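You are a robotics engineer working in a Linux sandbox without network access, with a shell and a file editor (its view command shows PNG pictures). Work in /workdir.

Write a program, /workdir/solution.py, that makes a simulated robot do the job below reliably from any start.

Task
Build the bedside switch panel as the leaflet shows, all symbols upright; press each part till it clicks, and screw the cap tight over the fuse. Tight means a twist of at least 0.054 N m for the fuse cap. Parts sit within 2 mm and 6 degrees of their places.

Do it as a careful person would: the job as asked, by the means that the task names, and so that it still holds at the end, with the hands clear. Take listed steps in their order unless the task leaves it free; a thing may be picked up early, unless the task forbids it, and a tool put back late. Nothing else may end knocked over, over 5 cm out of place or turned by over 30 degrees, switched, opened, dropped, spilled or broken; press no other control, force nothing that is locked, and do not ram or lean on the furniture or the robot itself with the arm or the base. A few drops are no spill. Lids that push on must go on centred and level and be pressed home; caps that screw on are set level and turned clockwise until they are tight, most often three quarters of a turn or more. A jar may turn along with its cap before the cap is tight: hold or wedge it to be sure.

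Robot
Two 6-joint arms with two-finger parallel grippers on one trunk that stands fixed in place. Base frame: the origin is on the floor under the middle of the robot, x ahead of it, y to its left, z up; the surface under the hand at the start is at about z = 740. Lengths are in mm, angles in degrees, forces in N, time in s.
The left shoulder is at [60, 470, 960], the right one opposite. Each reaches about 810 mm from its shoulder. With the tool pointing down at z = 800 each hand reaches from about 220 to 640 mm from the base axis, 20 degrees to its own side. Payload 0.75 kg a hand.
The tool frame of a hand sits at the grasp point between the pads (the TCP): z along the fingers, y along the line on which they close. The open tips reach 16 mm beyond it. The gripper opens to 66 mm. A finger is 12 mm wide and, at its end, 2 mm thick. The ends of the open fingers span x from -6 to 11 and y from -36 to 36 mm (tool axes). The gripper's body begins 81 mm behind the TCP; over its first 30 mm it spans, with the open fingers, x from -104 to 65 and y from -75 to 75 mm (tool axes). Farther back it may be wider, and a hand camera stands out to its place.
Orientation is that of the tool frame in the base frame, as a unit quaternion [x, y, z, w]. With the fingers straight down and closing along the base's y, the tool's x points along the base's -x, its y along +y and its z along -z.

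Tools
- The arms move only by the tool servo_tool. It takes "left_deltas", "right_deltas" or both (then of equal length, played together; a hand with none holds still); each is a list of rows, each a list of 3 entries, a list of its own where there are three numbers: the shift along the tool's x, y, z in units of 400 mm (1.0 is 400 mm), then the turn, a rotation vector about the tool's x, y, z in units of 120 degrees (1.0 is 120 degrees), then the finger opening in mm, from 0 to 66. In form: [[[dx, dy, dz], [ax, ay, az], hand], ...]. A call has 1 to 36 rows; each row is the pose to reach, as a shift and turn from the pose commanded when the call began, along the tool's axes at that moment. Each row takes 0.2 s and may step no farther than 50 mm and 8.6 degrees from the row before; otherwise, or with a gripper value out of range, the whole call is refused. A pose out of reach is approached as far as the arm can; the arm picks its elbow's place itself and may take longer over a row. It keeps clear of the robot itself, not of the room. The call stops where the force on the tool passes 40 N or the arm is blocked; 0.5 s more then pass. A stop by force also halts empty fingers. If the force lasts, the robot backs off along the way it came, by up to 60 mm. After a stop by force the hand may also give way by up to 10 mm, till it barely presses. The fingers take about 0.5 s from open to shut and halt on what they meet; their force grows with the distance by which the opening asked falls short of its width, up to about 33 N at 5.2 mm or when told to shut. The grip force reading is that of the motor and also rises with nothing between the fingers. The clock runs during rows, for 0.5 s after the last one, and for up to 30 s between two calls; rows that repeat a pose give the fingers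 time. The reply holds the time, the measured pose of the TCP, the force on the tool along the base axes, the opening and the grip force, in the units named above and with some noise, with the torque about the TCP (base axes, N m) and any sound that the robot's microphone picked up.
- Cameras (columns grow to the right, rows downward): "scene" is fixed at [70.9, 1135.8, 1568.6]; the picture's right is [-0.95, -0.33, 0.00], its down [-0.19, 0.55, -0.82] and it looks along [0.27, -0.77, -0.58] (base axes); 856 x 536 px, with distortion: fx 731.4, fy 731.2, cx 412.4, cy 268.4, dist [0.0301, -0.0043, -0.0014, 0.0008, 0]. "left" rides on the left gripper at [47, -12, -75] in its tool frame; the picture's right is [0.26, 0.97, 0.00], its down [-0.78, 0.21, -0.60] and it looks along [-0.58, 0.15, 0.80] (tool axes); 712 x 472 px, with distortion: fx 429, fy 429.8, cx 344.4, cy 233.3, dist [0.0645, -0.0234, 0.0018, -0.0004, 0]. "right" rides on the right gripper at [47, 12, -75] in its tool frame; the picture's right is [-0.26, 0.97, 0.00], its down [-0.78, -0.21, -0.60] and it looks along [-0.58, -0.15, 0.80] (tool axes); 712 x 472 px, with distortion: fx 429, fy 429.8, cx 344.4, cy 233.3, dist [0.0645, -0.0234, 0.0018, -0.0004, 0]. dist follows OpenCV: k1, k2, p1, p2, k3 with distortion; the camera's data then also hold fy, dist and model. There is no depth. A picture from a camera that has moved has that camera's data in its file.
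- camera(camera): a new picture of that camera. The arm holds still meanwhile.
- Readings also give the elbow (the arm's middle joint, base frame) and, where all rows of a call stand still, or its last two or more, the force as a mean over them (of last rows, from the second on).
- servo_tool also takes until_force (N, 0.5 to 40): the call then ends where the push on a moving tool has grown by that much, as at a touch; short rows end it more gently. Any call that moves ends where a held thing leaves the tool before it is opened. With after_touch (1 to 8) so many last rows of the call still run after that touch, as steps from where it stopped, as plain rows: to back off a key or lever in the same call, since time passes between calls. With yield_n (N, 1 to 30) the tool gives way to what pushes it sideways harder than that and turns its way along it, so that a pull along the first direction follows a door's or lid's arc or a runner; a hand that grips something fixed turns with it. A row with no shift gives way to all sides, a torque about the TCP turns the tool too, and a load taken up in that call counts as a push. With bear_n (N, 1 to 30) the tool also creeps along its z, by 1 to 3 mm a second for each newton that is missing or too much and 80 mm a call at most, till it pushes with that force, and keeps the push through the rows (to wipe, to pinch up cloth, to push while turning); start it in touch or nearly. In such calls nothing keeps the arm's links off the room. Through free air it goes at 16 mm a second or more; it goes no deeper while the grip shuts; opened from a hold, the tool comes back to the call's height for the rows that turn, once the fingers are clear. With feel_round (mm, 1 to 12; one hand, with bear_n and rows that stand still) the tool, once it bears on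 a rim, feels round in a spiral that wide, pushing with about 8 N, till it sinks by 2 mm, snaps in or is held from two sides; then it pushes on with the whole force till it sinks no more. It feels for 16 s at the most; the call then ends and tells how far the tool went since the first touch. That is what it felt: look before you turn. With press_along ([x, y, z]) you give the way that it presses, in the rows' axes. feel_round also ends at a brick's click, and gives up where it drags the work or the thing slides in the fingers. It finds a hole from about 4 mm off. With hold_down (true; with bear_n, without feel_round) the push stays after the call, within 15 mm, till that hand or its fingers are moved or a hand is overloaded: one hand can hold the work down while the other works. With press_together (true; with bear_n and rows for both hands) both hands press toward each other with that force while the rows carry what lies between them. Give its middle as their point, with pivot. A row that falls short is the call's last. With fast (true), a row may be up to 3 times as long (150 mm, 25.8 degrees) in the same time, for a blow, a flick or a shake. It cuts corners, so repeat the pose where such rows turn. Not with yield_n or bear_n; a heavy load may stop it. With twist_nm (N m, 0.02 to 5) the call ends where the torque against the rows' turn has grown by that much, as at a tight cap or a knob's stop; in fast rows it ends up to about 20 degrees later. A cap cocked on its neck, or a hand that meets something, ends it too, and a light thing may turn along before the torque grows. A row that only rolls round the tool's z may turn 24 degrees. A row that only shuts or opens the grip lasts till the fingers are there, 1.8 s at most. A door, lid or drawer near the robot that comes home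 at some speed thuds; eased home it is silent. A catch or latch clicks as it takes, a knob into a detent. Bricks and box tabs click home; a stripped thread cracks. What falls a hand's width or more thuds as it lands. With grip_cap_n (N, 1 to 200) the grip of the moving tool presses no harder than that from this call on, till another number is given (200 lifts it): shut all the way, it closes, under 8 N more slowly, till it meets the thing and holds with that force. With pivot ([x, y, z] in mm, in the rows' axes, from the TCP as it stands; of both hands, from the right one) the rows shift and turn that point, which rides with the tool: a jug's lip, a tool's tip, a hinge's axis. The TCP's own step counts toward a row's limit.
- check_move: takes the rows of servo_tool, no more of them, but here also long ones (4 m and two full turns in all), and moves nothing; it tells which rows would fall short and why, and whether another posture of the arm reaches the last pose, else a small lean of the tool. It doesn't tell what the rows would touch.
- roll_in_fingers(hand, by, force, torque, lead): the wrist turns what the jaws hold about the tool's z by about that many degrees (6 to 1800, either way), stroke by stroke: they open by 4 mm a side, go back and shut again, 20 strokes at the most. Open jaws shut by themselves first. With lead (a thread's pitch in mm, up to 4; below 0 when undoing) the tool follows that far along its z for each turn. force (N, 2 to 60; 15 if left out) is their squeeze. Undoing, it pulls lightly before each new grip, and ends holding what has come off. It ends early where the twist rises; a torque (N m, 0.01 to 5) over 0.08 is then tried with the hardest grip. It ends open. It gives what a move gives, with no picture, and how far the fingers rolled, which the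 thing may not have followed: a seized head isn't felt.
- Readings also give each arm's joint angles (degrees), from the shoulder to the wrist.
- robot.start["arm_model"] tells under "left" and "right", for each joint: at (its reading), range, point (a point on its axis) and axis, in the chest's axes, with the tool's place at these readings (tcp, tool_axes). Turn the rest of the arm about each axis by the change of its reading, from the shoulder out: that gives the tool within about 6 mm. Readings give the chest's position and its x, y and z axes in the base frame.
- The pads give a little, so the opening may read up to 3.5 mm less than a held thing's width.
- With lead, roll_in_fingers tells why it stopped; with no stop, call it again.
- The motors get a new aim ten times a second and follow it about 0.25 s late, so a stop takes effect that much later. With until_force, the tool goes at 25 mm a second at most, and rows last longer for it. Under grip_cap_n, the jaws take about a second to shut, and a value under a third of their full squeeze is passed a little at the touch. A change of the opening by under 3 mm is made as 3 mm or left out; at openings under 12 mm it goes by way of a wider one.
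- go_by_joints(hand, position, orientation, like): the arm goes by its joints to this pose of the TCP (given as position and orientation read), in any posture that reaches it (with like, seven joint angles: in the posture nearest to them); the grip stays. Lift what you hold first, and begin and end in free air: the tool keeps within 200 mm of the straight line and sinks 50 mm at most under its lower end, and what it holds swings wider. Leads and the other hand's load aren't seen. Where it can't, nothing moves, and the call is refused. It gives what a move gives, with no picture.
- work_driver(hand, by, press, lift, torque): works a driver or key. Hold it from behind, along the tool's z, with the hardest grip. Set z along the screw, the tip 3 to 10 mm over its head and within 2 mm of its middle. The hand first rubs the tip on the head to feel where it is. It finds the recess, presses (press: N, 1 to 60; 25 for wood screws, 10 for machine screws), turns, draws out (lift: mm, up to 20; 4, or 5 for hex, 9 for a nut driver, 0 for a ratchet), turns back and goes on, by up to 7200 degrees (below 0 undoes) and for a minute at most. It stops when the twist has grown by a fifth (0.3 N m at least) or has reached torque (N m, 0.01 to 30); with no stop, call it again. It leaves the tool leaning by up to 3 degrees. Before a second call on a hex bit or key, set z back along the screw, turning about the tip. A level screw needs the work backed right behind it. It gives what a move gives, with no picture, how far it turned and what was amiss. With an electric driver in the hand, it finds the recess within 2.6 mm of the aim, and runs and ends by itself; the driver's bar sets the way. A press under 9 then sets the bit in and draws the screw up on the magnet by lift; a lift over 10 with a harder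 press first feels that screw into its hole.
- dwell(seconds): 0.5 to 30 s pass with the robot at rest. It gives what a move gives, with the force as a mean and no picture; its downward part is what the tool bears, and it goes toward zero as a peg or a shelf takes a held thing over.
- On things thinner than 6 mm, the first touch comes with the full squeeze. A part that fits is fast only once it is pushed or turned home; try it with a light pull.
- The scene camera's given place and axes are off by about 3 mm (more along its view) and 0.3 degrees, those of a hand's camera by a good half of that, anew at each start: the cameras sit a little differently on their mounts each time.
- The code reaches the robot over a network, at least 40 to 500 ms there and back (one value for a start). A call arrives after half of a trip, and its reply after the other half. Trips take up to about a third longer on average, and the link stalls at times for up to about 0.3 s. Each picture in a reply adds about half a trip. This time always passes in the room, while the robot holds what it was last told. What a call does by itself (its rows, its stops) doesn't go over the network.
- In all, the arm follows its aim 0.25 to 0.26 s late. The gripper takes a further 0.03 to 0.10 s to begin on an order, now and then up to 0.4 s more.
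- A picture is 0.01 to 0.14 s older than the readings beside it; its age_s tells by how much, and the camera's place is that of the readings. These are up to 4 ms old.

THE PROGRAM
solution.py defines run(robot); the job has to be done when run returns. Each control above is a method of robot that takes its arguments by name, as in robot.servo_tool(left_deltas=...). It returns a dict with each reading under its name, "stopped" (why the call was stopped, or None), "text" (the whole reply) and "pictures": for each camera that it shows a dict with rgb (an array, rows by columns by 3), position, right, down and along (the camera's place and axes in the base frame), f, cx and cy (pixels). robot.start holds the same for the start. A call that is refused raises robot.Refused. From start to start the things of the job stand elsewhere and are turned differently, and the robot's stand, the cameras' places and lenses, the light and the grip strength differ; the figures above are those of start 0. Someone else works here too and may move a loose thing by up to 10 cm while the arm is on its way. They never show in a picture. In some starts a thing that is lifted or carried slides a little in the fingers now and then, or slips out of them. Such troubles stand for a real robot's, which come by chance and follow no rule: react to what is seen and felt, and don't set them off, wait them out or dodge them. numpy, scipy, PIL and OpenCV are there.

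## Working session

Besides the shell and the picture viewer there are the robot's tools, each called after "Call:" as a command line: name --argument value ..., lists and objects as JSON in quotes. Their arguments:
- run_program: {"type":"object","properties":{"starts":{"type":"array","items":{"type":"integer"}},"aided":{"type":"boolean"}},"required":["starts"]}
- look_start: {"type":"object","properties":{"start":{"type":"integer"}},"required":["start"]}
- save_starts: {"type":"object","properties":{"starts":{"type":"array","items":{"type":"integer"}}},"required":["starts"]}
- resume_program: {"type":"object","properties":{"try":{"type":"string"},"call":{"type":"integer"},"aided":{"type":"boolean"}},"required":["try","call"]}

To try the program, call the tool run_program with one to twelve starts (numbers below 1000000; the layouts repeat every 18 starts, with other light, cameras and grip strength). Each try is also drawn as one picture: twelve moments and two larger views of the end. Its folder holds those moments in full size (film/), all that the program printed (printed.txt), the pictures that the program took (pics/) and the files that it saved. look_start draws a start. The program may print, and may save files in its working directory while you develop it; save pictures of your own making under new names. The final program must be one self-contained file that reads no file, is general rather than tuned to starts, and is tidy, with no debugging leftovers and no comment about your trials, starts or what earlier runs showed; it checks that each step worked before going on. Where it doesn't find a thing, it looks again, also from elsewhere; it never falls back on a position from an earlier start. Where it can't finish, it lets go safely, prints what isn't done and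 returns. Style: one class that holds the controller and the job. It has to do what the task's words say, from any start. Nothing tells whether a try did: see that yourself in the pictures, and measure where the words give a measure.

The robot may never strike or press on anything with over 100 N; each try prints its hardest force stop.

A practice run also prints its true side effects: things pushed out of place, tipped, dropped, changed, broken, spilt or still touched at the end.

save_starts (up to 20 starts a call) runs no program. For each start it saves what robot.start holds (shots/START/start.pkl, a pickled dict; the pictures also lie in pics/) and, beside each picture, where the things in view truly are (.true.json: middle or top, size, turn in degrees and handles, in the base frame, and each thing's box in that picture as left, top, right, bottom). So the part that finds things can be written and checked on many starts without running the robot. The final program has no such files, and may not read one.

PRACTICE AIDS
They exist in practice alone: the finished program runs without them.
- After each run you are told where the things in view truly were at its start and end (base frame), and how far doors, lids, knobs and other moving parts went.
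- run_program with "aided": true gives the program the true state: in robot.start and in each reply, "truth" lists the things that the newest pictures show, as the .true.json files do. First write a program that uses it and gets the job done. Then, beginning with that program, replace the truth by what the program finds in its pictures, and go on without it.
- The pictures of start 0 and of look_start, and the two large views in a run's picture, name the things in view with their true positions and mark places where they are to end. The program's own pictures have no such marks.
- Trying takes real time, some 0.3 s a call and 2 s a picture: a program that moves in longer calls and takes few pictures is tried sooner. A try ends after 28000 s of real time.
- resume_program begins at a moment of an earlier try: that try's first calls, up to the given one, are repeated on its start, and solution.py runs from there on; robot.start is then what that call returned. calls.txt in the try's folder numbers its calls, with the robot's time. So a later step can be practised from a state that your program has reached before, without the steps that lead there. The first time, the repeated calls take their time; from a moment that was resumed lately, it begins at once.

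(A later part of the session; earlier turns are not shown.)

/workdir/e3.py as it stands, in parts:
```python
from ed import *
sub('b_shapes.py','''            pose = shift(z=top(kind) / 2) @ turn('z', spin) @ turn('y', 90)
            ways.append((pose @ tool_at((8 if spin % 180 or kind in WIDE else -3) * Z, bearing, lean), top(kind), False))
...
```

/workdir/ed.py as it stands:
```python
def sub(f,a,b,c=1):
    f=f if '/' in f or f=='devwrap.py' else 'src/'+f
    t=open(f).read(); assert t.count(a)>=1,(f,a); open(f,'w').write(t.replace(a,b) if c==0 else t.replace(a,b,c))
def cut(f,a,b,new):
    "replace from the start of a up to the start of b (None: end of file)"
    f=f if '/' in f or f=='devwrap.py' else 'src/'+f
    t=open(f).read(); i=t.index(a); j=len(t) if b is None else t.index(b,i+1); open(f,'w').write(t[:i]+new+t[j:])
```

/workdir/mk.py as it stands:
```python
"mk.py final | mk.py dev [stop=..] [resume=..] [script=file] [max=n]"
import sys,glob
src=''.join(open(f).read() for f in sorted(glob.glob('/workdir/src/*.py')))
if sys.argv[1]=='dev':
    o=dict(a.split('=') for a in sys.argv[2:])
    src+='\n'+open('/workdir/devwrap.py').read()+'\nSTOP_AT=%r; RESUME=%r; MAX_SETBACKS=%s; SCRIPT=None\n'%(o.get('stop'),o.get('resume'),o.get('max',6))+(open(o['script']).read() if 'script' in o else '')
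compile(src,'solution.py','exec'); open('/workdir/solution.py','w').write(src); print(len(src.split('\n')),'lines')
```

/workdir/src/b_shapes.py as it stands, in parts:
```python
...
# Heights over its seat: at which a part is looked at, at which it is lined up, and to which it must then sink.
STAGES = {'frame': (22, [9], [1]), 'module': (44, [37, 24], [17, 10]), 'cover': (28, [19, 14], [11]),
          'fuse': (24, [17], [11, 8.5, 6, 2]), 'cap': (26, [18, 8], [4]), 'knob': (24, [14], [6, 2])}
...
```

```bash
cd /workdir && cat src/k_handle.py
```

```text
    # ------------------------------------------------------------ handling

    def observe(self, thing, pictures):
        """Updates a thing's pose from pictures taken near it. False if it isn't there."""
        if thing.kind == 'fuse' and not thing.fallen:
            return self.observe(self.block, pictures) and self.find_fuse(pictures)
        fit = self.fit_near(thing, pictures, thing.pose)
        enough = 0.68 if thing.shape.radius > 50 else 1 if not thing.checked else 0.52 if thing.kind in ROUND else 0.6
        share = fit.share * (fit.count > 20)
        if share > enough:
            thing.pose = fit.pose
        elif thing.shape.radius > 50 and len(pictures) < 2:  # too little of it shows to tell where it has gone
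            return False
        else:
            found = self.find(thing, pictures, square(centre(thing), 20 + thing.shape.radius / 5), thing.fallen)
            rival = self.fit_near(thing, pictures, thing.pose).share + 0.15 if found else 0
            if thing.kind in MODULES and share > max(0.62, rival):
                thing.pose = fit.pose  # a module all right, but of another colour or in a glare
            elif not found:
                return False
        self.clutter[spread(stamp([thing]), 12) > 0] = 0
        thing.checked = True
        for picture in reversed(pictures):
            if thing.kind not in MARKS or self.read_face(thing, picture):
                break
        return True

    def nearer_hand(self, point):
        return min(SIDE, key=lambda hand: norm(point - shoulder(hand)) + 300 * bool(self.arms[hand].held))

    def inspect(self, thing, hand=None, turns=((-35, -10), (35, -20))):
        """Looks at a thing from near by."""
        pictures = self.views(hand or self.nearer_hand(centre(thing)), centre(thing), 150 + thing.shape.radius, turns)
        return bool(pictures) and self.observe(thing, pictures)

    def track_down(self, thing, pictures, region):
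        """Looks from near by at the places that pictures suggest for a thing. False if it is at none of them."""
        if thing.kind == 'fuse' and not thing.fallen:
            return self.find(thing, pictures, region) and self.inspect(thing)
        tried = []
        for _, pose in self.trials(thing, pictures, region, thing.fallen, 0.5):
            if len(tried) < 4 and all(apart(pose, other)[0] > 25 for other in tried):
                tried.append(pose)
                thing.pose, thing.known, thing.checked = pose, False, False
                if self.inspect(thing) and thing.pose is not None:
                    return True
        thing.pose = None
        return False

    def find_aloft(self, thing, hand, guess):
        """Looks for a part that lies loose on the panel, first at a guessed pose; a module may stick there, raised
        and cocked. Gives pictures that show it."""
        turns, middle = ((-60, 20), (60, 20), (0, -10)), centre(self.panel) + 25 * Z
        near = thing.kind not in PLATES and inside(guess[:3, 3], self.panel, 0)
        pictures = self.views(hand, *((apply(guess, thing.shape.middle)[0], 200) if near else (middle, 260)), turns)
        for stage in ('guess', 'search') if pictures else ():
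            poses = [guess]
            if stage == 'search':
                pictures += self.views(hand, middle, 300, turns) if near else []
                region = square(middle, 100 + thing.shape.radius / 2)
                poses = [pose for _, pose in self.search(thing, pictures, region, odd=True, aloft=True)[:12]]
            elif thing.kind in MODULES:
                poses += [guess @ shift(z=z) @ turn(axis, tilt) for z, axis, tilt in product((8, 16), 'xy', (-12, 12))]
            hiding = [] if thing.kind in ROUND else [self.panel]
            fits = [self.fit(thing, pictures, FREE, pose, hiding, reach=10) for pose in poses]
            fits = [self.fit(thing, pictures, FREE, fit.pose, hiding) for fit in fits]
            for fit in sorted(fits, key=lambda fit: -fit.share):
                twin = thing.kind not in PLATES and overlap(Record(shape=thing.shape, pose=fit.pose), self.panel)
                blank = stage == 'guess' and thing.kind in MODULES and not self.marked(thing, fit.pose, pictures)
                if fit.count > 60 and fit.share > (0.8 if blank else 0.65 if thing.kind == 'fuse' else 0.6) \
                        and not twin:
                    thing.pose, thing.checked, thing.known = fit.pose, True, False
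                    return pictures
        return []

    def find_nearby(self, thing, last):
        """Looks for a thing on the table round its last pose."""
        point, distance = np.r_[last[:2, 3], TABLE + 15], 290 + thing.shape.radius / 2
        pictures = self.views(self.nearer_hand(point), point, distance, ((-45, -15), (0, -25), (45, -15)))
        thing.pose = last if thing is self.panel and pictures else None
        return thing.pose is not None and self.observe(thing, pictures) \
            or self.track_down(thing, pictures, square(point, 150))

    def find_anywhere(self, thing):
        """Looks for a thing all over the table."""
        for skew in (25, -25):
            pictures = self.survey('left', skew) + self.survey('right', skew)
            if thing.kind in MODULES:
                self.share_out(pictures)
            if thing.pose is not None and self.inspect(thing) and thing.pose is not None \
                    or self.track_down(thing, pictures, AREA):
                return True
        return False

    def relocate(self, thing):
        """Looks for a thing round where it last was, on the panel if it has fallen, and all over the table.
        The panel's many edges can feign a part, so after some setbacks it comes last."""
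        last, thing.pose, thing.checked = thing.pose, None, False
        looks = [lambda: last is not None and self.find_nearby(thing, last), lambda: self.find_anywhere(thing)]
        if thing.fallen:
            over = last is not None and inside(last[:3, 3], self.panel, 0)
            hand = self.nearer_hand(last[:3, 3] if over else centre(self.panel))
            looks.insert(2 if self.setbacks in DOUBTS else 0 if over else 1,
                         lambda: self.find_aloft(thing, hand, self.panel.pose @ thing.seat))
        if not any(look() for look in looks):
            thing.pose = None
            raise Setback('it is nowhere to be seen')

    def take_stock(self, pictures):
        """Finds all the things anew in pictures of the whole table."""
        for thing in self.things:
            if thing.kind in SMALL:
                thing.pose, thing.known, thing.checked = None, False, False
        for thing in (self.panel, self.part('frame'), self.part('cover')):
            if not self.observe(thing, pictures):
                self.relocate(thing)
        self.find(self.part('fuse'), pictures, AREA)
        self.share_out(pictures)
        for kind in ('knob', 'cap'):
            self.find(self.part(kind), pictures, AREA)
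        self.carve(pictures)

    def peer(self, thing, hand, tool):
        """Takes the hand to where it sees what it is about to grip."""
        target = tool[:3, 3] + 12 * tool[:3, 2]
        poses = np.array([shift(*target) @ shift(*-tool[:3, 3]) @ tool @ shift(x=back, z=-away)
                          for away in (72, 90, 110, 135) for back in (12, -5)])
        fine = np.isfinite(self.effort(hand, poses, 66, self.terrain(), 8))
        self.travel(hand, poses[fine.argmax()] if fine.any() else shift(z=55) @ tool, 66)
        return self.snap(hand)

    def take(self, thing, choose):
        """Grips a thing as a plan has it, after a last look. Gives the plan."""
        plan, confirmed = choose(), False
        for count in range(6):
            hand, tool, last = plan.hand, thing.pose @ plan.grip, centre(thing)
            if not self.observe(thing, [self.peer(thing, hand, tool)]) and not confirmed:
                self.relocate(thing)
                plan, confirmed = choose(), norm(centre(thing) - last) < 6
                continue
            if thing.pose is None:
                self.relocate(thing)
            if any(np.greater(apart(tool, thing.pose @ plan.grip), (5, 4))):
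                plan = choose()
            if thing.kind in MARKS and not thing.known and (plan.spot is None or thing.kind in ROUND and count < 2):
                self.inspect(thing, hand, [(angle + self.random.uniform(-15, 15), 15) for angle in (-60, 0, 60)])
                if thing.pose is None:
                    self.relocate(thing)
                plan = choose()
                continue
            distance, angle = apart(tool, thing.pose @ plan.grip)
            if plan.hand == hand and distance < 25 and angle < 32:
                break
        else:
            raise Setback('it could not be made out')
        arm, landed = self.arms[hand], True
        deeper = 1.8 * (thing.kind == 'fuse' and thing.fallen)  # the fingers have to touch the table
        for aside in (0, -3, 3)[:3 if thing.kind in PLATES else 1]:  # a finger may land on a thin bar
            tool = shift(z=-deeper) @ thing.pose @ plan.grip @ shift(x=aside)
            if landed:
                self.settle(hand, shift(z=14) @ tool @ shift(z=-14), 1.2, 3, opening=min(plan.width + 15, 66))
                landed = not self.settle(hand, tool, 1.0, 3, step=6)
        if not landed and abs(self.fingers(hand, 0) - plan.width + 1) < 3.5:
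            arm.held, arm.hold, arm.grip = thing, arm.width, inv(thing.pose) @ self.tool(hand)
            arm.grip = arm.grip @ shift(y=(inv(arm.grip) @ plan.grip)[1, 3])
            return plan
        self.release(hand, plan.width + 15)
        arm.missed.append(tool)
        thing.checked = False
        raise Setback('the fingers missed it')

    def release(self, hand, opening=None, lift=45):
        """Opens the fingers and lifts the hand."""
        arm = self.arms[hand]
        arm.held = None
        self.fingers(hand, min(66, arm.width + 12 if opening is None else opening))
        self.slide(hand, shift(z=lift) @ self.tool(hand), step=15)

    def bands(self, pose, picture):
        """From 0 to 2: how well the fuse's look speaks for a pose. Its body and its top are lighter than its caps."""
        camera = self.camera(picture)
        side = 2.5 * unit((inv(pose) @ camera)[:3, 3] * [1, 1, 0])
        points = np.array([side + 3.5 * Z, side + 6.5 * Z, side + 23 * Z, 25 * Z])
        pixels = project(picture, camera, apply(pose, points))
        foot, body, head, end = np.log(sample(blur(picture.rgb[..., 2], 1.5), pixels[None])[0] + 6)
        return np.clip((body - foot) / 0.3, 0, 1) + np.clip((end - head) / 0.6, 0, 1)

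    def check_hold(self, hand, taken=None):
        """Looks how the held part sits in the fingers. Gives the picture. Edges seen at a grazing angle can feign
        a tilt, so with the grip given as it was taken, a small part counts as tilted only if that is plain to see."""
        arm, picture = self.arms[hand], self.snap(hand)
        thing, pads = arm.held, arm.grip @ shift(z=12)

        def slipped(freedom, reach, *slips):
            poses = [thing.pose @ pads @ shift(x, 0, z) @ turn('y', tilt) @ inv(pads) for x, z, tilt in product(*slips)]
            return [self.fit(thing, [picture], freedom, pose, reach=reach, joint=pads) for pose in poses]

        def merit(fit):
            distance, angle = apart(fit.pose @ pads, thing.pose @ pads)
            return fit.share + 0.3 * self.bands(fit.pose, picture) - distance ** 2 / 200 - angle / 500

        if thing.kind == 'fuse':
            end = project(picture, self.camera(picture), apply(thing.pose, 25 * Z))[0]
            cv2.circle(picture.mask, tuple(np.int32(end)), 22, 1, -1)  # it shows between the fingers
            tilts = [0] if taken is arm.grip and taken[2, 0] > 0.3 else range(-24, 25, 6)  # end on, little shows
            fit = max(slipped(PINCHED, 3.5, np.arange(-3, 4, 1.5), [0], tilts), key=merit)
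        else:
            fits = slipped(HELD, 7, [0], [0], [0])
            if fits[0].share < 0.6:
                fits += slipped(HELD, 5, (-4, 0, 4), (0, 4), range(-24, 25, 12))
                fits += [fit for fit in slipped(HELD, 5, (-4, 0, 4), (4, 8, 12), range(-18, 19, 6)) if fit.share > 0.66]
            fit = max(fits, key=lambda fit: fit.share)
            if taken is not None and thing.kind in SMALL:
                snug = self.fit(thing, [picture], SNUG, self.tool(hand) @ inv(taken), reach=7, joint=pads)
                fit = snug if snug.share > max(0.45, fit.share - 0.25) else fit
        if fit.share > 0.45 and fit.count > 20:
            thing.pose, arm.grip = fit.pose, inv(fit.pose) @ self.tool(hand)
        return picture

    def put(self, hand, pose):
        """Sets the held part down at a pose on the table."""
        arm = self.arms[hand]
        thing = arm.held
        self.travel(hand, shift(z=22) @ pose @ arm.grip)
        self.check_hold(hand)
        tool = pose @ arm.grip
        tool[2, 3] += max(0, 0.5 - lowest(tool, finger_points(arm.width), stamp([])))
        self.settle(hand, shift(z=6) @ tool, 1.5, 2, step=10)
        self.slide(hand, tool, step=3)
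        thing.pose = shift(*(self.tool(hand) - tool)[:2, 3]) @ pose
        thing.fallen |= thing.kind == 'fuse'  # it is out of its block
        self.release(hand)

    def put_away(self, hand):
        """Sets the held part down wherever that can be done with the grip that it has."""
        arm = self.arms[hand]
        terrain = self.terrain(arm.held)
        poses, drawback = self.places(arm.held, terrain)
        ways = Record(poses=arm.grip[None], widths=np.array([arm.width]))
        cost = self.grip_efforts(arm.held, ways, poses, terrain)[list(SIDE).index(hand), :, 0] + drawback
        below = shift(z=-lowest(arm.held.pose, foot_points(arm.held.shape), terrain.heights)) @ arm.held.pose
        self.put(hand, poses[cost.argmin()] if np.isfinite(cost).any() else below)

    def set_aside(self, thing, spared):
        """Puts a part elsewhere on the table, away from where a thing is and the panel is to be."""
        room = [Record(shape=HALO, pose=shift(*centre(spared)[:2], TABLE)), Record(shape=BULK, pose=self.site())]
        self.unload(thing)
        plan = self.take(thing, lambda: self.plan(thing, room))
        self.put(plan.hand, plan.spot)

    def unload(self, thing):
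        """Sets aside what lies on a plate or in its windows."""
        for other in self.others(thing) if thing.kind in PLATES else []:
            if other.kind in SMALL + ROUND and inside(centre(other), thing, 5) and self.accessible(other):
                self.set_aside(other, thing)

    def plan_nudge(self, thing):
        """A hand, and the ends of a stroke with which its shut fingers push a part out into the open."""
        terrain, corners = self.terrain(thing), apply(thing.pose, thing.shape.corners)
        foot, height = corners[:, 2].min(), np.ptp(corners[:, 2])
        blocked = (terrain.heights > foot - TABLE + 3) | ~self.mat
        gaps = 2.5 * (ndimage.distance_transform_edt(~blocked) - ndimage.distance_transform_edt(blocked))
        angles, offsets, levels, bearings, leans = (grid.ravel() for grid in np.meshgrid(
            np.arange(0, 360, 15), (0, -0.4, 0.4), (0.3, 0.6), np.arange(0, 360, 30), (0, -15, 15, -30, 30, -45, 45)))
        ways, sides = np.moveaxis(turn('z', angles)[:, :3, :2], -1, 0)
        middle = np.r_[centre(thing)[:2], foot]
        tips = middle + ways * (((corners - middle) @ ways.T).min(0) - 11)[:, None]
        tips += np.outer(levels * height + 6 * np.sin(np.radians(abs(leans))), Z) \
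            + thing.shape.radius * offsets[:, None] * sides
        strokes = np.array([shift(*(tips + way * ways).T) @ tool_at(0 * Z, bearings, leans) for way in (0, 25, 50)])
        near, far = (gaps[cells(corners + way * ways[:, None])].min(1) for way in (20, 42))
        cost = abs(offsets) + levels - near.clip(max=0) / 2 - far.clip(max=40) / 6 + np.where(far > -2, 0, np.inf)
        cost += np.min([norm(middle + 42 * ways - shoulder(hand), axis=1) for hand in SIDE], 0) / 25
        cost = cost + [self.effort(hand, strokes, 0, terrain).max(0) + self.effort(hand, strokes[0], 0, self.terrain())
                       for hand in SIDE] + self.random.uniform(0, 0.5, (2, len(cost)))
        if not np.isfinite(cost.min()):
            raise Setback('there is no way to get at it')
        side, index = np.unravel_index(cost.argmin(), cost.shape)
        return list(SIDE)[side], strokes[0, index], strokes[-1, index]

    def nudge(self, thing):
        """Pushes a part that no grip reaches out into the open, and looks where it has gone."""
        hand, start, end = self.plan_nudge(thing)
        self.travel(hand, shift(z=45) @ start, 0)
        self.settle(hand, shift(z=14) @ start, 1.2, 3, step=10)
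        if self.settle(hand, start, 1.0, 2, step=5):
            self.slide(hand, end, step=4, until_force=15)
            thing.pose, thing.fallen = shift(*0.8 * (self.tool(hand) - start)[:2, 3]) @ thing.pose, True
        self.slide(hand, shift(z=50) @ self.tool(hand), step=15)
        self.relocate(thing)

    def make_room(self, thing):
        """Looks more closely at and round a part for which no grip is free; if need be, sets a neighbour aside or
        pushes the part itself."""
        hand = self.nearer_hand(centre(thing))
        pictures = self.views(hand, centre(thing), 220, ((-60, -10), (0, 10), (60, -10)))
        if not pictures or not self.observe(thing, pictures):
            self.relocate(thing)
        self.carve(pictures, [thing])
        for _ in range(2):
            unknown = np.argwhere((self.clutter > 8) & (spread(stamp([thing]), 90) > 0))
            for i, j in self.random.permutation(unknown)[:1]:
                self.carve(self.views(hand, np.array([MAP_X[i], MAP_Y[j], TABLE]), 260, ((0, -10),)), [thing])
        neighbour = self.hindrance(thing)
        if neighbour:
            self.set_aside(neighbour, thing)
        elif (thing.kind in SMALL or thing.kind == 'fuse' and thing.fallen) \
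                and (self.setbacks > 3 or not self.accessible(thing)):
            self.nudge(thing)

    def plan_drag(self):
        """The grip on a wall of the base from which a straight pull, which lets it swing, ends nearest to its berth.
        If a plate is in the way, the pull only brings it out toward the robot."""
        ways, terrain = grips('base'), self.terrain(self.panel)
        holds, partial = np.tile(ways.poses, (2, 1, 1)), np.repeat([False, True], len(ways.poses))
        points = holds[:, :3, 3] * [1, 1, 0]
        way = [np.tile(self.panel.pose, (len(points), 1, 1))]
        pull = (apply(self.berth, points) - apply(self.panel.pose, points)) / 24
        pull[partial, 1] = 0
        for _ in range(24):
            lever = np.einsum('nij,nj->ni', way[-1][:, :3, :3], points)
            swing = np.degrees(np.cross(lever, pull)[:, 2] / (BASE_SWING ** 2 + norm(lever, axis=1) ** 2))
            way.append(shift(*pull.T) @ way[-1] @ shift(*points.T) @ turn('z', swing) @ shift(*-points.T))
        way = np.array(way)
        tools = way @ holds
        cost = apart(way[-1], self.berth)[1] / 5 + partial * np.where(24 * pull[:, 0] < -60, 12, 999)
        cost += 15 * (apart(way[-1], way[0])[0] < 0.15 * apart(self.berth, self.panel.pose)[0])  # it gains nothing
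        cost += 0.1 * self.crossings(way[::4], terrain.heights > 0).sum(0)
        cost += 0.3 * (self.crossings(way[2::2], self.floors()) - 3).clip(0).sum(0)
        cost = cost + [self.effort(hand, tools[::12], 19, terrain).sum(0) for hand in SIDE] - self.poised(tools[0])
        side, index = np.unravel_index(cost.argmin(), cost.shape)
        if not np.isfinite(cost.min()):
            raise Setback('no hand reaches the base')
        return Record(hand=list(SIDE)[side], grip=holds[index], width=4, spot=way[1:, index])

    def hemmed_in(self):
        """The small parts that the panel, built up at its berth, would put out of reach."""
        bulk = [Record(shape=BULK, pose=self.berth)]
        return [thing for thing in self.others(None) if thing.kind in SMALL and inside(centre(thing), bulk[0], 130)
                and not self.accessible(thing, bulk)]

    def in_lane(self, plan):
        """Marks the lane of a pull and gives the small parts that the base would run into or hem in."""
        poses = *plan.spot[::2], *line(plan.spot[-1], self.berth, 15, 5)
        lane = spread(stamp([Record(shape=self.panel.shape, pose=pose) for pose in poses]), 12) > 0
        self.lane |= lane
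        return [thing for thing in self.others(None) if thing.kind in SMALL and lane[stamp([thing]) > 0].any()] \
            + self.hemmed_in()

    def clear_lane(self):
        """Sets aside the small parts that are in the way of the base."""
        doubts = 2
        for _ in 2 * self.parts:
            plan = self.plan_drag()
            due = sorted(self.in_lane(plan), key=lambda thing: -abs(centre(thing)[1]))
            moves = [(thing, self.panel) for thing in due if self.accessible(thing)] \
                or [(other, thing) for thing in due if self.setbacks < 6 and (other := self.hindrance(thing))]
            if moves:
                self.set_aside(*moves[0])
            elif doubts and self.strays(plan.hand):
                doubts -= 1
                self.take_stock(self.survey(plan.hand) + self.survey(self.other(plan.hand)))
            else:
                break

    def plan_free_drag(self):
        """A pull with nothing in its lane; only in the end one that nudges a part which cannot be taken."""
        plan = self.plan_drag()
        for thing in self.in_lane(plan):
            self.blocked = None if self.accessible(thing) else thing
            if self.setbacks < 4 or not self.blocked:
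                raise Setback(f'the {thing.kind} lies in its way')
        self.blocked = None
        return plan

    def bring_base(self):
        """Pulls the base to where both hands can work on it."""
        for thing in (self.panel, *self.parts):
            if thing.pose is None:
                self.relocate(thing)
        hand = 'right'
        for _ in range(7):
            self.berth, self.lane[:] = self.choose_berth(), False
            if np.subtract(*self.berth_efforts(np.array([self.panel.pose, self.berth]))) < 1.5:
                break
            self.clear_lane()
            plan = self.take(self.panel, self.plan_free_drag)
            hand, grip = plan.hand, self.arms[plan.hand].grip
            self.follow(hand, self.angles(hand, plan.spot @ grip))
            self.settle(hand, plan.spot[-1] @ grip, 3, 2)
            self.panel.pose, self.panel.checked = plan.spot[-1], False
            self.release(hand)
            if not self.inspect(self.panel, hand):
                self.relocate(self.panel)
        else:
            raise Setback('it does not come to its place')
        pictures = [picture for hand in (hand, self.other(hand)) for distance, angle, lean in PANEL_VIEWS
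                    for picture in self.views(hand, centre(self.panel), distance, [(angle, lean)])]
        good, share = self.calibrate_by(pictures, [self.panel])
        if share < 0.6:
            raise Setback('the pictures of it do not agree')
        self.keep(good)
        self.berth, self.lane[:] = self.panel.pose, False
        for thing in self.hemmed_in():
            if self.setbacks < 8 and self.accessible(thing):
                self.set_aside(thing, self.panel)
        self.berth, self.moored = None, True
```

```bash
cd /workdir && cat src/d_0init.py src/d_motion.py src/e_look.py src/f_fit.py
```

```text
class PanelBuilder:
    """Controller and job."""

    def __init__(self, robot):
        self.robot, self.random = robot, np.random.default_rng(0)
        self.snaps = self.pops = 0  # how often a part was heard to click home and to spring loose
        self.arms = {hand: Record(errors=0 * ERROR_SPREAD, opening=66.0, held=None, parked=False, barred=[], missed=[])
                     for hand in SIDE}
        self.note(robot.start)
        for hand, arm in self.arms.items():
            arm.mount = inv(arm.read) @ given_camera(robot.start['pictures'][hand])
            self.lose_aim(hand)
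        self.panel, self.block = new_thing('base'), new_thing('block')
        self.parts = [new_thing(kind, seat) for kind, seat in LEAFLET]
        self.things = [self.panel, self.block, *self.parts]
        self.clutter = stamp([]) + 80  # how high unknown things may stand
        self.mat = stamp([]) > 0  # where things may be put down
        self.brim = np.inf  # the y from which on the table may be pale
        self.lane = stamp([]) > 0  # what has to stay free for the base to pass
        self.sightings = []  # of big parts, on which the arms are calibrated
        self.moored = False  # whether the base has come to where it is worked on
        self.setbacks = 0  # in the present step; the more there were, the more its plans vary
        self.blocked = None  # a part for which no grip was free
        self.seen = None  # the panel's pose as the working arm last saw it, that arm's errors included
        self.berth = None  # where the panel is to go, till it is there

    def part(self, kind):
        return next(thing for thing in self.things if thing.kind == kind)

    # ------------------------------------------------------------ moving

    def note(self, reply):
        """Takes in the readings of a reply."""
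        self.reply = reply
        sounds = ' '.join(re.findall('heard: .*', reply['text']))
        self.snaps += sounds.count('snap') + sounds.count('click')
        self.pops += sounds.count('pop')
        for hand, arm in self.arms.items():
            pose = shift(*reply[hand + '_position'])
            pose[:3, :3] = Rotation.from_quat(reply[hand + '_orientation']).as_matrix()
            arm.read, arm.q = pose, inverse(hand, pose)
            arm.width, arm.force = reply[hand + '_gripper_width'], np.array(reply[hand + '_contact_force'])
            arm.twist = -pose[:3, 2] @ reply[hand + '_wrist_torque']
            if arm.held:
                arm.held.pose = self.tool(hand) @ inv(arm.grip)

    @staticmethod
    def other(hand):
        return 'left' if hand == 'right' else 'right'

    def tool(self, hand):
        arm = self.arms[hand]
        return true_tool(hand, arm.errors, arm.q)

    def angles(self, hand, pose):
        return read_angles(hand, self.arms[hand].errors, pose)

    def send(self, hand, aims, opening=None, **options):
        """Plays aims (poses as the robot reads them) in rows that it accepts. False if it was stopped."""
        arm = self.arms[hand]
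        arm.opening = arm.opening if opening is None else float(opening)
        poses = []
        for last, aim in zip([arm.aim] + aims, aims):
            poses += list(line(last, aim, 48, 8.3))
        while poses:
            now, poses = poses[:36], poses[36:]
            steps = to_vector(inv(arm.aim) @ np.array(now))
            rows = [[(step[:3] / 400).tolist(), (step[3:] / 120).tolist(), arm.opening] for step in steps]
            self.note(self.robot.servo_tool(**{hand + '_deltas': rows}, **options))
            arm.aim = now[-1]
            short = re.findall(r'out of reach.*?row (\d+)', self.reply['text'])
            arm.barred += [inverse(hand, now[int(row) - 1]) for row in short]
            halted = self.reply['stopped'] or short
            if halted:
                self.lose_aim(hand)
            if arm.held and arm.width < 0.6 * arm.hold - 0.5:
                arm.held.fallen, arm.held.checked, arm.held = True, False, None
                raise Setback('it slipped out of the fingers')
            if halted:
                return False
        return True

    def lose_aim(self, hand):
        """After a stop the robot's aim is about where the arm stands; the next moves will tell better."""
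        arm = self.arms[hand]
        arm.aim, arm.doubt = arm.read, 1.0

    def follow(self, hand, path, opening=None, push=None, **options):
        """Moves through joint angles, leading each joint by its lag and by what it takes to push with some force."""
        arm = self.arms[hand]
        aims, before, q, way = [], arm.q, arm.q, 0
        for goal, force in zip(path, np.broadcast_to(0 if push is None else push, (len(path), 3))):
            sag, band = joint_lag(goal)
            way = np.clip(way + (goal - q) / 0.12, -1, 1)
            aims.append(forward(hand, goal + sag + band * way + JOINT_GIVE * (levers(hand, goal) @ force)))
            q = goal
        if not self.send(hand, aims, opening, **options):
            return False
        if push is not None:
            arm.doubt = 1.0
        elif abs(arm.force[2]) < 12:
            aim = inverse(hand, arm.aim)
            gap = arm.q - (np.clip(before, aim - sag - band, aim - sag + band) if len(path) == 1 else q)
            arm.aim = forward(hand, aim + (arm.doubt if abs(gap).max() < 1 else 0.9) * gap)
            arm.doubt = max(0.3, arm.doubt * 0.65)
        return True

    def wiggle(self, hand, pose, down, across):
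        """Pushes down at a pose while a sideways force goes round twice and dies away."""
        angles, sizes = np.arange(16) * np.pi / 4, across * np.interp(range(16), (0, 2, 10, 15), (0, 1, 1, 0))
        forces = np.c_[sizes * np.cos(angles), sizes * np.sin(angles), np.full(16, -down)]
        return self.follow(hand, [self.angles(hand, pose)] * 16, push=forces)

    def slide(self, hand, pose, opening=None, step=25, **options):
        """Moves the tool straight to a true pose."""
        path = self.angles(hand, line(self.tool(hand), pose, step))
        if np.isnan(path).any():
            raise Setback('that is out of reach')
        return self.follow(hand, path, opening, **options)

    def travel(self, hand, pose, opening=None, parking=False):
        """Takes the tool to a true pose, over all that stands between, and no higher than need be."""
        arm, start = self.arms[hand], self.tool(hand)
        if not parking and not self.arms[self.other(hand)].parked:
            self.park(self.other(hand))
        arm.parked, opening = parking, None if arm.held else opening
        heights = spread(self.terrain(arm.held).heights, 20)
        points = [BODY_POINTS, finger_points(arm.width), finger_points(arm.opening if opening is None else opening)]
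        points = np.vstack(points + ([apply(inv(arm.grip), foot_points(arm.held.shape))] if arm.held else []))
        mid = between(start, pose, 0.5)[:3, 3]
        inward = tool_at(shoulder(hand) + 400 * unit((mid - shoulder(hand)) * [1, 1, 0]) - 60 * Z, 180)
        for via, level in product(([], [inward]), TABLE + np.arange(0, 200, 15)):
            stops = [shift(z=max(0, level - end[2, 3])) @ end for end in [start, *via, pose]]
            way = np.vstack([self.sweep(hand, *pair) for pair in zip(stops, stops[1:])])
            if (self.room(hand, way) > -4).all() and lowest(way, points, heights).min() > 4:
                break
        else:
            raise Setback('there is no free way')
        path = [line(start, stops[0], 20), way, line(stops[-1], pose, 15)]
        path = [leg for leg, last in zip(path, (start, None, stops[-1])) if last is None or apart(last, leg[-1])[0] > 1]
        if not self.follow(hand, self.angles(hand, np.vstack(path)), opening):
            raise Setback('the arm was stopped on its way')

    def sweep(self, hand, start, goal):
        """Poses from one to another with all joints turning evenly and the height changing evenly."""
        ends, errors = self.angles(hand, np.array([start, goal])), self.arms[hand].errors
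        if np.isnan(ends).any():
            return goal[None] * np.nan
        way = forward(hand, np.linspace(*ends, 21))
        distance, angle = apart(way[:-1], way[1:])
        count = int(20 * max(distance.max() / 36, angle.max() / 7.6)) + 2
        way = true_tool(hand, errors, np.linspace(*ends, count))
        way[:, 2, 3] = np.linspace(start[2, 3], goal[2, 3], count)
        return way[1:]

    def park(self, hand):
        """Takes a hand out of the way of the other."""
        self.travel(hand, tool_at([330, SIDE[hand] * 520, 980], 180), 66, parking=True)

    def settle(self, hand, pose, within=1.0, tries=4, **options):
        """Slides to a pose and corrects till the fingertips are that near it. False if they land on something."""
        for _ in range(tries):
            if not self.slide(hand, pose, **options) or self.miss(hand, pose)[2] > 4.5:
                return False
            if norm(self.miss(hand, pose) * [1, 1, 0.7]) < within:
                break
        return True

    def miss(self, hand, tool):
        """How far the fingertips are from where they would be with the tool at this pose."""
        return ((self.tool(hand) - tool) @ [0, 0, TIP, 1])[:3]

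    def fingers(self, hand, opening, **options):
        """Sets the fingers and waits for them."""
        self.send(hand, [self.arms[hand].aim] * 3, opening, **options)
        return self.arms[hand].width

    # ------------------------------------------------------------ pictures

    def camera(self, picture):
        """True pose of the camera that took a picture."""
        arm = self.arms[picture.hand]
        return true_tool(picture.hand, arm.errors, picture.q) @ arm.mount @ from_vector(arm.errors[12:])

    def snap(self, hand):
        return self.develop(hand, self.robot.camera(camera=hand)['pictures'][hand])

    def develop(self, hand, shot):
        """A picture freed of distortion, with a mask of what the fingers leave to be seen."""
        lens = np.array([[shot['f'], 0, shot['cx']], [0, shot['fy'], shot['cy']], [0, 0, 1]])
        rgb = cv2.undistort(np.float32(shot['rgb']) + 1, lens, np.array(shot['dist']))
        tone = np.float16(tones(rgb))
        picture = Record(hand=hand, lens=lens, rgb=np.uint8(blur(rgb, 0.6) * 0.996), tone=tone)
        packed = cache(lambda colour: cv2.dilate(np.uint8(255 * likeness(np.float32(tone), colour)), np.ones((3, 3))))
        picture.likes = lambda colour: packed(colour) / np.float32(255)
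        picture.mask = cv2.erode(np.float32(rgb[..., 0] > 0.99), np.ones((9, 9)), borderValue=0)
        arm = self.arms[hand]
        picture.q = inverse(hand, given_camera(shot) @ inv(arm.mount))
        for solid, side in product(FINGER, (-1, 1)):
            corners = project(picture, arm.mount @ from_vector(arm.errors[12:]),
                              (solid + arm.width / 2 * Y) * [1, side, 1])
            cv2.fillConvexPoly(picture.mask, cv2.convexHull(np.int32(corners)), 0)
        if not arm.held:
            picture.mask = cv2.erode(picture.mask, np.ones((21, 21)))
        return picture

    def look(self, hand, point, distance, bearing=None, lean=-10):
        """A picture of a point from about this distance, bearing and lean; None if the arm can't take one."""
        arm = self.arms[hand]
        bearings, leans = (grid.ravel() for grid in np.meshgrid(np.arange(0, 360, 15), np.arange(-30, 31, 10)))
        sight = apply(arm.mount, np.array([0, -0.25, 0.97]) * distance)[0]
        poses = tool_at(point, bearings, leans) @ shift(*(TIP * Z - sight))
        cost = self.effort(hand, poses, 66, self.terrain(), 20) + abs(leans - lean) / 30
        cost += abs(self.angles(hand, poses) - arm.q).sum(-1) / 300 if bearing is None \
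            else abs(wrap(bearings - bearing)) / 40
        if not np.isfinite(cost).any():
            return None
        self.travel(hand, poses[np.nanargmin(cost)], 66)
        picture = self.snap(hand)
        if arm.held:
            picture.mask *= 1 - self.covered(picture, [arm.held])
        return picture

    def survey(self, hand, skew=0):
        """Pictures of a hand's half of the table."""
        side = SIDE[hand]
        pictures = [self.look(hand, [x, side * y, TABLE], 340, 180 + side * (skew - (470 - y) / 12)) for x, y in SURVEY]
        return [picture for picture in pictures if picture]

    def views(self, hand, point, distance, turns):
        """Pictures of a point from several sides, given as turns from the way that the arm comes, and leans."""
        way = shoulder(hand) - point
        pictures = [self.look(hand, point, distance, np.degrees(np.arctan2(way[1], way[0])) + angle, lean)
                    for angle, lean in turns]
        return [picture for picture in pictures if picture]

    # ------------------------------------------------------------ fitting shapes to edges

    def seen_edges(self, picture, camera, thing, pose, others=()):
        """Indices of the edge points of a thing that nothing known hides from the camera."""
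        shape = thing.shape
        ways = unit((inv(pose) @ camera)[:3, 3] - shape.points)
        facing = np.einsum('nfk,nk->nf', shape.faces, ways) > 0.03
        rounded = (shape.faces[:, 0] * shape.faces[:, 1]).sum(-1) > 0.6
        index = np.nonzero((~rounded | (facing[:, 0] != facing[:, 1]))
                           & shows(picture, project(picture, camera, apply(pose, shape.points))))[0]
        for planes, place in [(shape.planes, pose)] + [(other.shape.planes, other.pose) for other in others]:
            move = inv(place) @ pose
            hits = cast(planes, apply(move, shape.points[index]), ways[index] @ move[:3, :3].T, 0.15)
            index = index[np.isinf(hits).all(1)]
        return index

    def match_edges(self, picture, camera, shape, pose, index, reach, hub):
        """For edge points: how a small move of the thing about a hub shifts each across its edge, how far off the
        picture has that edge (pixels), and how distinct it is there."""
        points = apply(pose, shape.points[index])
        at = project(picture, camera, points)
        along = unit(project(picture, camera, points + 0.1 * shape.along[index] @ pose[:3, :3].T) - at)
        across = along @ [[0, 1], [-1, 0]]
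        rates = np.stack([((project(picture, camera, points + 0.01 * axis) - at) * across).sum(-1) / 0.01
                          for axis in (X, Y, Z)], -1)
        rates = np.c_[rates, np.radians(np.cross(points - hub, rates))]
        steps = np.arange(-int(2.5 * reach) - 3, int(2.5 * reach) + 3.1, 0.5)
        profile = sum(sample(picture.rgb, at[:, None] + steps[:, None] * across[:, None] + k * along[:, None])
                      for k in (-2, 0, 2)) / 3
        slope = norm(profile[:, 2:] - profile[:, :-2], axis=-1)
        low, peak, high, steps = slope[:, :-2], slope[:, 1:-1], slope[:, 2:], steps[2:-2]
        merit = (peak > low) * (peak >= high) * peak / (peak + 8) * np.exp(-0.3 * (steps / reach) ** 2)
        best = np.arange(len(at)), merit.argmax(1)
        low, peak, high = low[best], peak[best], high[best]
        offset = steps[best[1]] + np.clip(0.25 * (low - high) / np.minimum(low - 2 * peak + high, -1e-6), -1, 1)
        return rates, offset, (merit[best] > 0) * peak ** 2 / (peak ** 2 + 36)

    def fit(self, thing, pictures, freedom=FLAT, pose=None, others=(), reach=5.0, joint=None):
        """Shifts and turns a thing's shape onto its edges in pictures. freedom: the spread allowed along and about
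        x, y and z, or the axes of a joint on the thing. Gives the pose, the share of edges met, their number and
        the fit's stiffness."""
        pose = start = thing.pose if pose is None else pose
        pivot, axes = (0 * Z, np.eye(3)) if joint is None else (joint[:3, 3], (pose @ joint)[:3, :3])
        axes = np.kron(np.eye(2), axes)
        cameras, stiff = [self.camera(picture) for picture in pictures], axes / np.square(freedom) @ axes.T
        for count, reach in enumerate(np.geomspace(reach, 1, 9)):
            if count in (0, 5):
                seen = [self.seen_edges(p, c, thing, pose, others) for p, c in zip(pictures, cameras)]
            hub = apply(pose, pivot)[0]
            parts = [self.match_edges(p, c, thing.shape, pose, index, reach, hub)
                     for p, c, index in zip(pictures, cameras, seen) if len(index)]
            if not parts:
                return Record(pose=start, share=0.0, count=0, stiff=stiff)
            rates, offset, weight = (np.concatenate(part) for part in zip(*parts))
            gone = np.r_[hub - apply(start, pivot)[0], to_vector(pose @ inv(start))[3:]]
            step = np.zeros(6)
            for _ in range(4):
                pull = rates.T * weight / (1 + ((offset - rates @ step) / (0.6 * reach)) ** 2) / (2 * reach ** 2)
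                step = np.linalg.solve(pull @ rates + stiff, pull @ offset - stiff @ gone)
            pose = shift(*hub) @ from_vector(step) @ shift(*-hub) @ pose
        return Record(pose=pose, share=(weight * (abs(offset) < 1.2)).mean(), count=len(weight), stiff=pull @ rates)
```

```bash
cd /workdir && cp solution.py final_093.py && python3 - <<'E'
from ed import *
sub('b_shapes.py', "'cover': (28, [19, 14], [11]),", "'cover': (28, [20, 16], [13]),")
E
grep -n "'cover': (28" src/b_shapes.py && python3 mk.py dev max=10
```

```text
263:STAGES = {'frame': (22, [9], [1]), 'module': (44, [37, 24], [17, 10]), 'cover': (28, [20, 16], [13]),
2326 lines
```

Call:
run_program --starts '[82,85,86,87]' --aided true

```text
start 82: the program ran to its end; ended at 1477 s after 850 calls; force stops 0; side effects: none; picture: runs/095_start82/film.png
truly, at the start (base frame, mm): switch panel base middle [526.0, 156.0, 766.0], turned -92.0 degrees; fuse middle [352.0, -134.0, 756.0], turned -86.0 degrees; grid frame middle [496.0, 383.0, 745.0], turned -88.0 degrees; light switch middle [380.0, 134.0, 751.0], turned 153.0 degrees; light switch middle [370.0, -22.0, 757.0], turned -76.0 degrees; lamp switch middle [332.0, 425.0, 751.0], turned 168.0 degrees; cooling switch middle [351.0, 211.0, 751.0], turned 138.0 degrees; fan regulator middle [359.0, 42.0, 761.0], turned 173.0 degrees; socket module middle [507.0, 531.0, 755.0], turned -2.0 degrees; charger module middle [339.0, -216.0, 751.0], turned -159.0 degrees; privacy switch middle [290.0, 509.0, 751.0], turned 48.0 degrees; housekeeping switch middle [286.0, 72.0, 751.0], turned 96.0 degrees; fuse holder middle [278.0, -53.0, 751.0], turned 166.0 degrees; fuse cap middle [369.0, -71.0, 749.0], turned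 9.0 degrees; cover plate middle [515.0, -134.0, 745.0], turned -82.0 degrees; regulator knob middle [608.0, -135.0, 751.0], turned 82.0 degrees
truly, at the end (base frame, mm): switch panel base middle [337.0, 83.0, 766.0], turned -92.0 degrees; fuse middle [300.0, 28.0, 811.0], turned -116.0 degrees; grid frame middle [337.0, 83.0, 793.0], turned -92.0 degrees; light switch middle [375.0, 138.0, 795.0], turned -92.0 degrees; light switch middle [374.0, 115.0, 795.0], turned -92.0 degrees; lamp switch middle [373.0, 93.0, 795.0], turned -93.0 degrees; cooling switch middle [372.0, 70.0, 795.0], turned -92.0 degrees; fan regulator middle [371.0, 37.0, 798.0], turned -92.0 degrees; socket module middle [304.0, 129.0, 793.0], turned -92.0 degrees; charger module middle [303.0, 96.0, 793.0], turned -92.0 degrees; privacy switch middle [302.0, 73.0, 795.0], turned -92.0 degrees; housekeeping switch middle [301.0, 51.0, 795.0], turned -92.0 degrees; fuse holder middle [300.0, 28.0, 795.0], turned -92.0 degrees; fuse cap middle [300.0, 28.0, 818.0], turned -80.0 degrees; cover plate middle [337.0, 83.0, 799.0], turned -92.0 degrees; regulator knob middle [371.0, 37.0, 816.0], turned 104.0 degrees
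The panel is built.

start 85: the program ran to its end; ended at 2271 s after 1648 calls; force stops 0; side effects: none; picture: runs/095_start85/film.png
truly, at the start (base frame, mm): switch panel base middle [589.0, 83.0, 766.0], turned -92.0 degrees; fuse middle [494.0, -227.0, 756.0], turned -95.0 degrees; grid frame middle [599.0, 414.0, 745.0], turned 89.0 degrees; light switch middle [514.0, 246.0, 751.0], turned 154.0 degrees; light switch middle [387.0, -46.0, 751.0], turned 105.0 degrees; lamp switch middle [374.0, 349.0, 751.0], turned 41.0 degrees; cooling switch middle [444.0, 433.0, 751.0], turned -94.0 degrees; fan regulator middle [325.0, 254.0, 761.0], turned 151.0 degrees; socket module middle [409.0, 182.0, 755.0], turned -167.0 degrees; charger module middle [352.0, -296.0, 751.0], turned 170.0 degrees; privacy switch middle [595.0, 254.0, 751.0], turned 59.0 degrees; housekeeping switch middle [436.0, 67.0, 751.0], turned 140.0 degrees; fuse holder middle [353.0, 426.0, 751.0], turned -56.0 degrees; fuse cap middle [521.0, -128.0, 749.0], turned -159.0 degrees; cover plate middle [640.0, -182.0, 745.0], turned -106.0 degrees; regulator knob middle [428.0, -122.0, 747.0], turned 52.0 degrees
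truly, at the end (base frame, mm): switch panel base middle [367.0, 33.0, 766.0], turned -98.0 degrees; light switch middle [409.0, 84.0, 795.0], turned -98.0 degrees; light switch middle [406.0, 62.0, 795.0], turned -98.0 degrees; lamp switch middle [403.0, 40.0, 795.0], turned -98.0 degrees; cooling switch middle [400.0, 17.0, 795.0], turned -98.0 degrees; fan regulator middle [395.0, -16.0, 798.0], turned -97.0 degrees; socket module middle [338.0, 82.0, 793.0], turned -98.0 degrees; charger module middle [334.0, 49.0, 793.0], turned -98.0 degrees; privacy switch middle [331.0, 27.0, 795.0], turned -98.0 degrees; housekeeping switch middle [328.0, 4.0, 795.0], turned -97.0 degrees; fuse holder middle [324.0, -18.0, 795.0], turned -98.0 degrees; fuse cap middle [324.0, -18.0, 818.0], turned -142.0 degrees; cover plate middle [367.0, 33.0, 799.0], turned -98.0 degrees; regulator knob middle [428.0, -122.0, 747.0], turned 52.0 degrees; pickle pot middle [424.0, 567.0, 759.0], turned -90.0 degrees; breakfast box left front ear middle [362.0, 708.0, 741.0], turned to -0.0 degrees (shut 90.0, open 0.0)
truly, parts that move: breakfast box left front ear turns from 90 (shut) to 0 (open) degrees: -0 at the start, -0 to -0 on the way, -0 at the end
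cap the panel is not as it was
cap it is nowhere to be seen
cap it is nowhere to be seen
cap it is nowhere to be seen
cap it is nowhere to be seen
cap it is nowhere to be seen
cap it is nowhere to be seen
cap it is nowhere to be seen
cap it is nowhere to be seen
cap it is nowhere to be seen
Not fitted: cap, knob

start 86: the program ran to its end; ended at 1890 s after 1081 calls; force stops 0; side effects: none; picture: runs/095_start86/film.png
truly, at the start (base frame, mm): switch panel base middle [610.0, -205.0, 766.0], turned -97.0 degrees; fuse middle [449.0, -564.0, 756.0], turned -115.0 degrees; grid frame middle [583.0, 40.0, 745.0], turned -83.0 degrees; light switch middle [337.0, 29.0, 751.0], turned 136.0 degrees; light switch middle [407.0, -370.0, 751.0], turned 140.0 degrees; lamp switch middle [390.0, -219.0, 751.0], turned 6.0 degrees; cooling switch middle [525.0, 193.0, 751.0], turned -68.0 degrees; fan regulator middle [357.0, -296.0, 761.0], turned -12.0 degrees; socket module middle [439.0, 194.0, 756.0], turned -153.0 degrees; charger module middle [433.0, -5.0, 751.0], turned 67.0 degrees; privacy switch middle [445.0, 70.0, 751.0], turned -123.0 degrees; housekeeping switch middle [308.0, -422.0, 751.0], turned 41.0 degrees; fuse holder middle [340.0, 132.0, 751.0], turned -75.0 degrees; fuse cap middle [621.0, -379.0, 759.0], turned -176.0 degrees; cover plate middle [614.0, -454.0, 745.0], turned -95.0 degrees; regulator knob middle [471.0, -342.0, 747.0], turned 63.0 degrees
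truly, at the end (base frame, mm): switch panel base middle [376.0, -32.0, 766.0], turned -91.0 degrees; grid frame middle [376.0, -32.0, 793.0], turned -91.0 degrees; light switch middle [412.0, 23.0, 795.0], turned -91.0 degrees; light switch middle [411.0, 1.0, 795.0], turned -91.0 degrees; lamp switch middle [411.0, -22.0, 795.0], turned -91.0 degrees; cooling switch middle [410.0, -44.0, 795.0], turned -91.0 degrees; fan regulator middle [410.0, -78.0, 798.0], turned -91.0 degrees; socket module middle [341.0, 13.0, 793.0], turned -91.0 degrees; charger module middle [341.0, -20.0, 793.0], turned -91.0 degrees; privacy switch middle [340.0, -43.0, 795.0], turned -91.0 degrees; housekeeping switch middle [340.0, -65.0, 795.0], turned -91.0 degrees; fuse holder middle [340.0, -88.0, 795.0], turned -91.0 degrees; fuse cap middle [340.0, -88.0, 818.0], turned 26.0 degrees; cover plate middle [376.0, -32.0, 799.0], turned -91.0 degrees; regulator knob middle [410.0, -78.0, 816.0], turned 139.0 degrees; breakfast box left side middle [362.0, 520.0, 741.0], turned to 0.0 degrees (shut 90.0, open 0.0)
truly, parts that move: breakfast box left front ear turns from 90 (shut) to 0 (open) degrees: -0 at the start, -0 to -0 on the way, -0 at the end; breakfast box left side turns from 90 (shut) to 0 (open) degrees: 0 at the start, 0 to 0 on the way, 0 at the end
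cap it does not take the thread
The panel is built.

start 87: the program ran to its end; ended at 1661 s after 950 calls; force stops 0; side effects: none; picture: runs/095_start87/film.png
truly, at the start (base frame, mm): switch panel base middle [570.0, 150.0, 766.0], turned -87.0 degrees; fuse middle [409.0, -204.0, 756.0], turned -93.0 degrees; grid frame middle [547.0, 384.0, 745.0], turned -166.0 degrees; light switch middle [421.0, 200.0, 751.0], turned 23.0 degrees; light switch middle [360.0, -311.0, 751.0], turned 129.0 degrees; lamp switch middle [367.0, 301.0, 751.0], turned -128.0 degrees; cooling switch middle [354.0, -98.0, 751.0], turned 169.0 degrees; fan regulator middle [413.0, 17.0, 761.0], turned -123.0 degrees; socket module middle [345.0, 223.0, 755.0], turned -10.0 degrees; charger module middle [425.0, -99.0, 751.0], turned 128.0 degrees; privacy switch middle [331.0, 385.0, 751.0], turned -149.0 degrees; housekeeping switch middle [360.0, 120.0, 751.0], turned 26.0 degrees; fuse holder middle [328.0, -32.0, 751.0], turned 94.0 degrees; fuse cap middle [542.0, -80.0, 748.0], turned -162.0 degrees; cover plate middle [587.0, -120.0, 745.0], turned -72.0 degrees; regulator knob middle [554.0, -6.0, 747.0], turned 146.0 degrees
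truly, at the end (base frame, mm): switch panel base middle [365.0, 60.0, 766.0], turned -90.0 degrees; fuse middle [330.0, 3.0, 811.0], turned -40.0 degrees; grid frame middle [365.0, 60.0, 793.0], turned -90.0 degrees; light switch middle [400.0, 94.0, 795.0], turned -90.0 degrees; light switch middle [400.0, 116.0, 795.0], turned -90.0 degrees; lamp switch middle [400.0, 71.0, 795.0], turned -90.0 degrees; cooling switch middle [400.0, 49.0, 795.0], turned -90.0 degrees; fan regulator middle [400.0, 15.0, 798.0], turned -90.0 degrees; socket module middle [330.0, 105.0, 793.0], turned -90.0 degrees; charger module middle [330.0, 71.0, 793.0], turned -90.0 degrees; privacy switch middle [330.0, 48.0, 795.0], turned -90.0 degrees; housekeeping switch middle [330.0, 26.0, 795.0], turned -90.0 degrees; fuse holder middle [330.0, 3.0, 795.0], turned -90.0 degrees; fuse cap middle [330.0, 3.0, 818.0], turned 29.0 degrees; cover plate middle [365.0, 60.0, 799.0], turned -90.0 degrees; regulator knob middle [400.0, 15.0, 816.0], turned 148.0 degrees
truly, parts that move: breakfast box left front ear turns from 90 (shut) to 0 (open) degrees: -0 at the start, -0 to -0 on the way, -0 at the end
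The panel is built.
```

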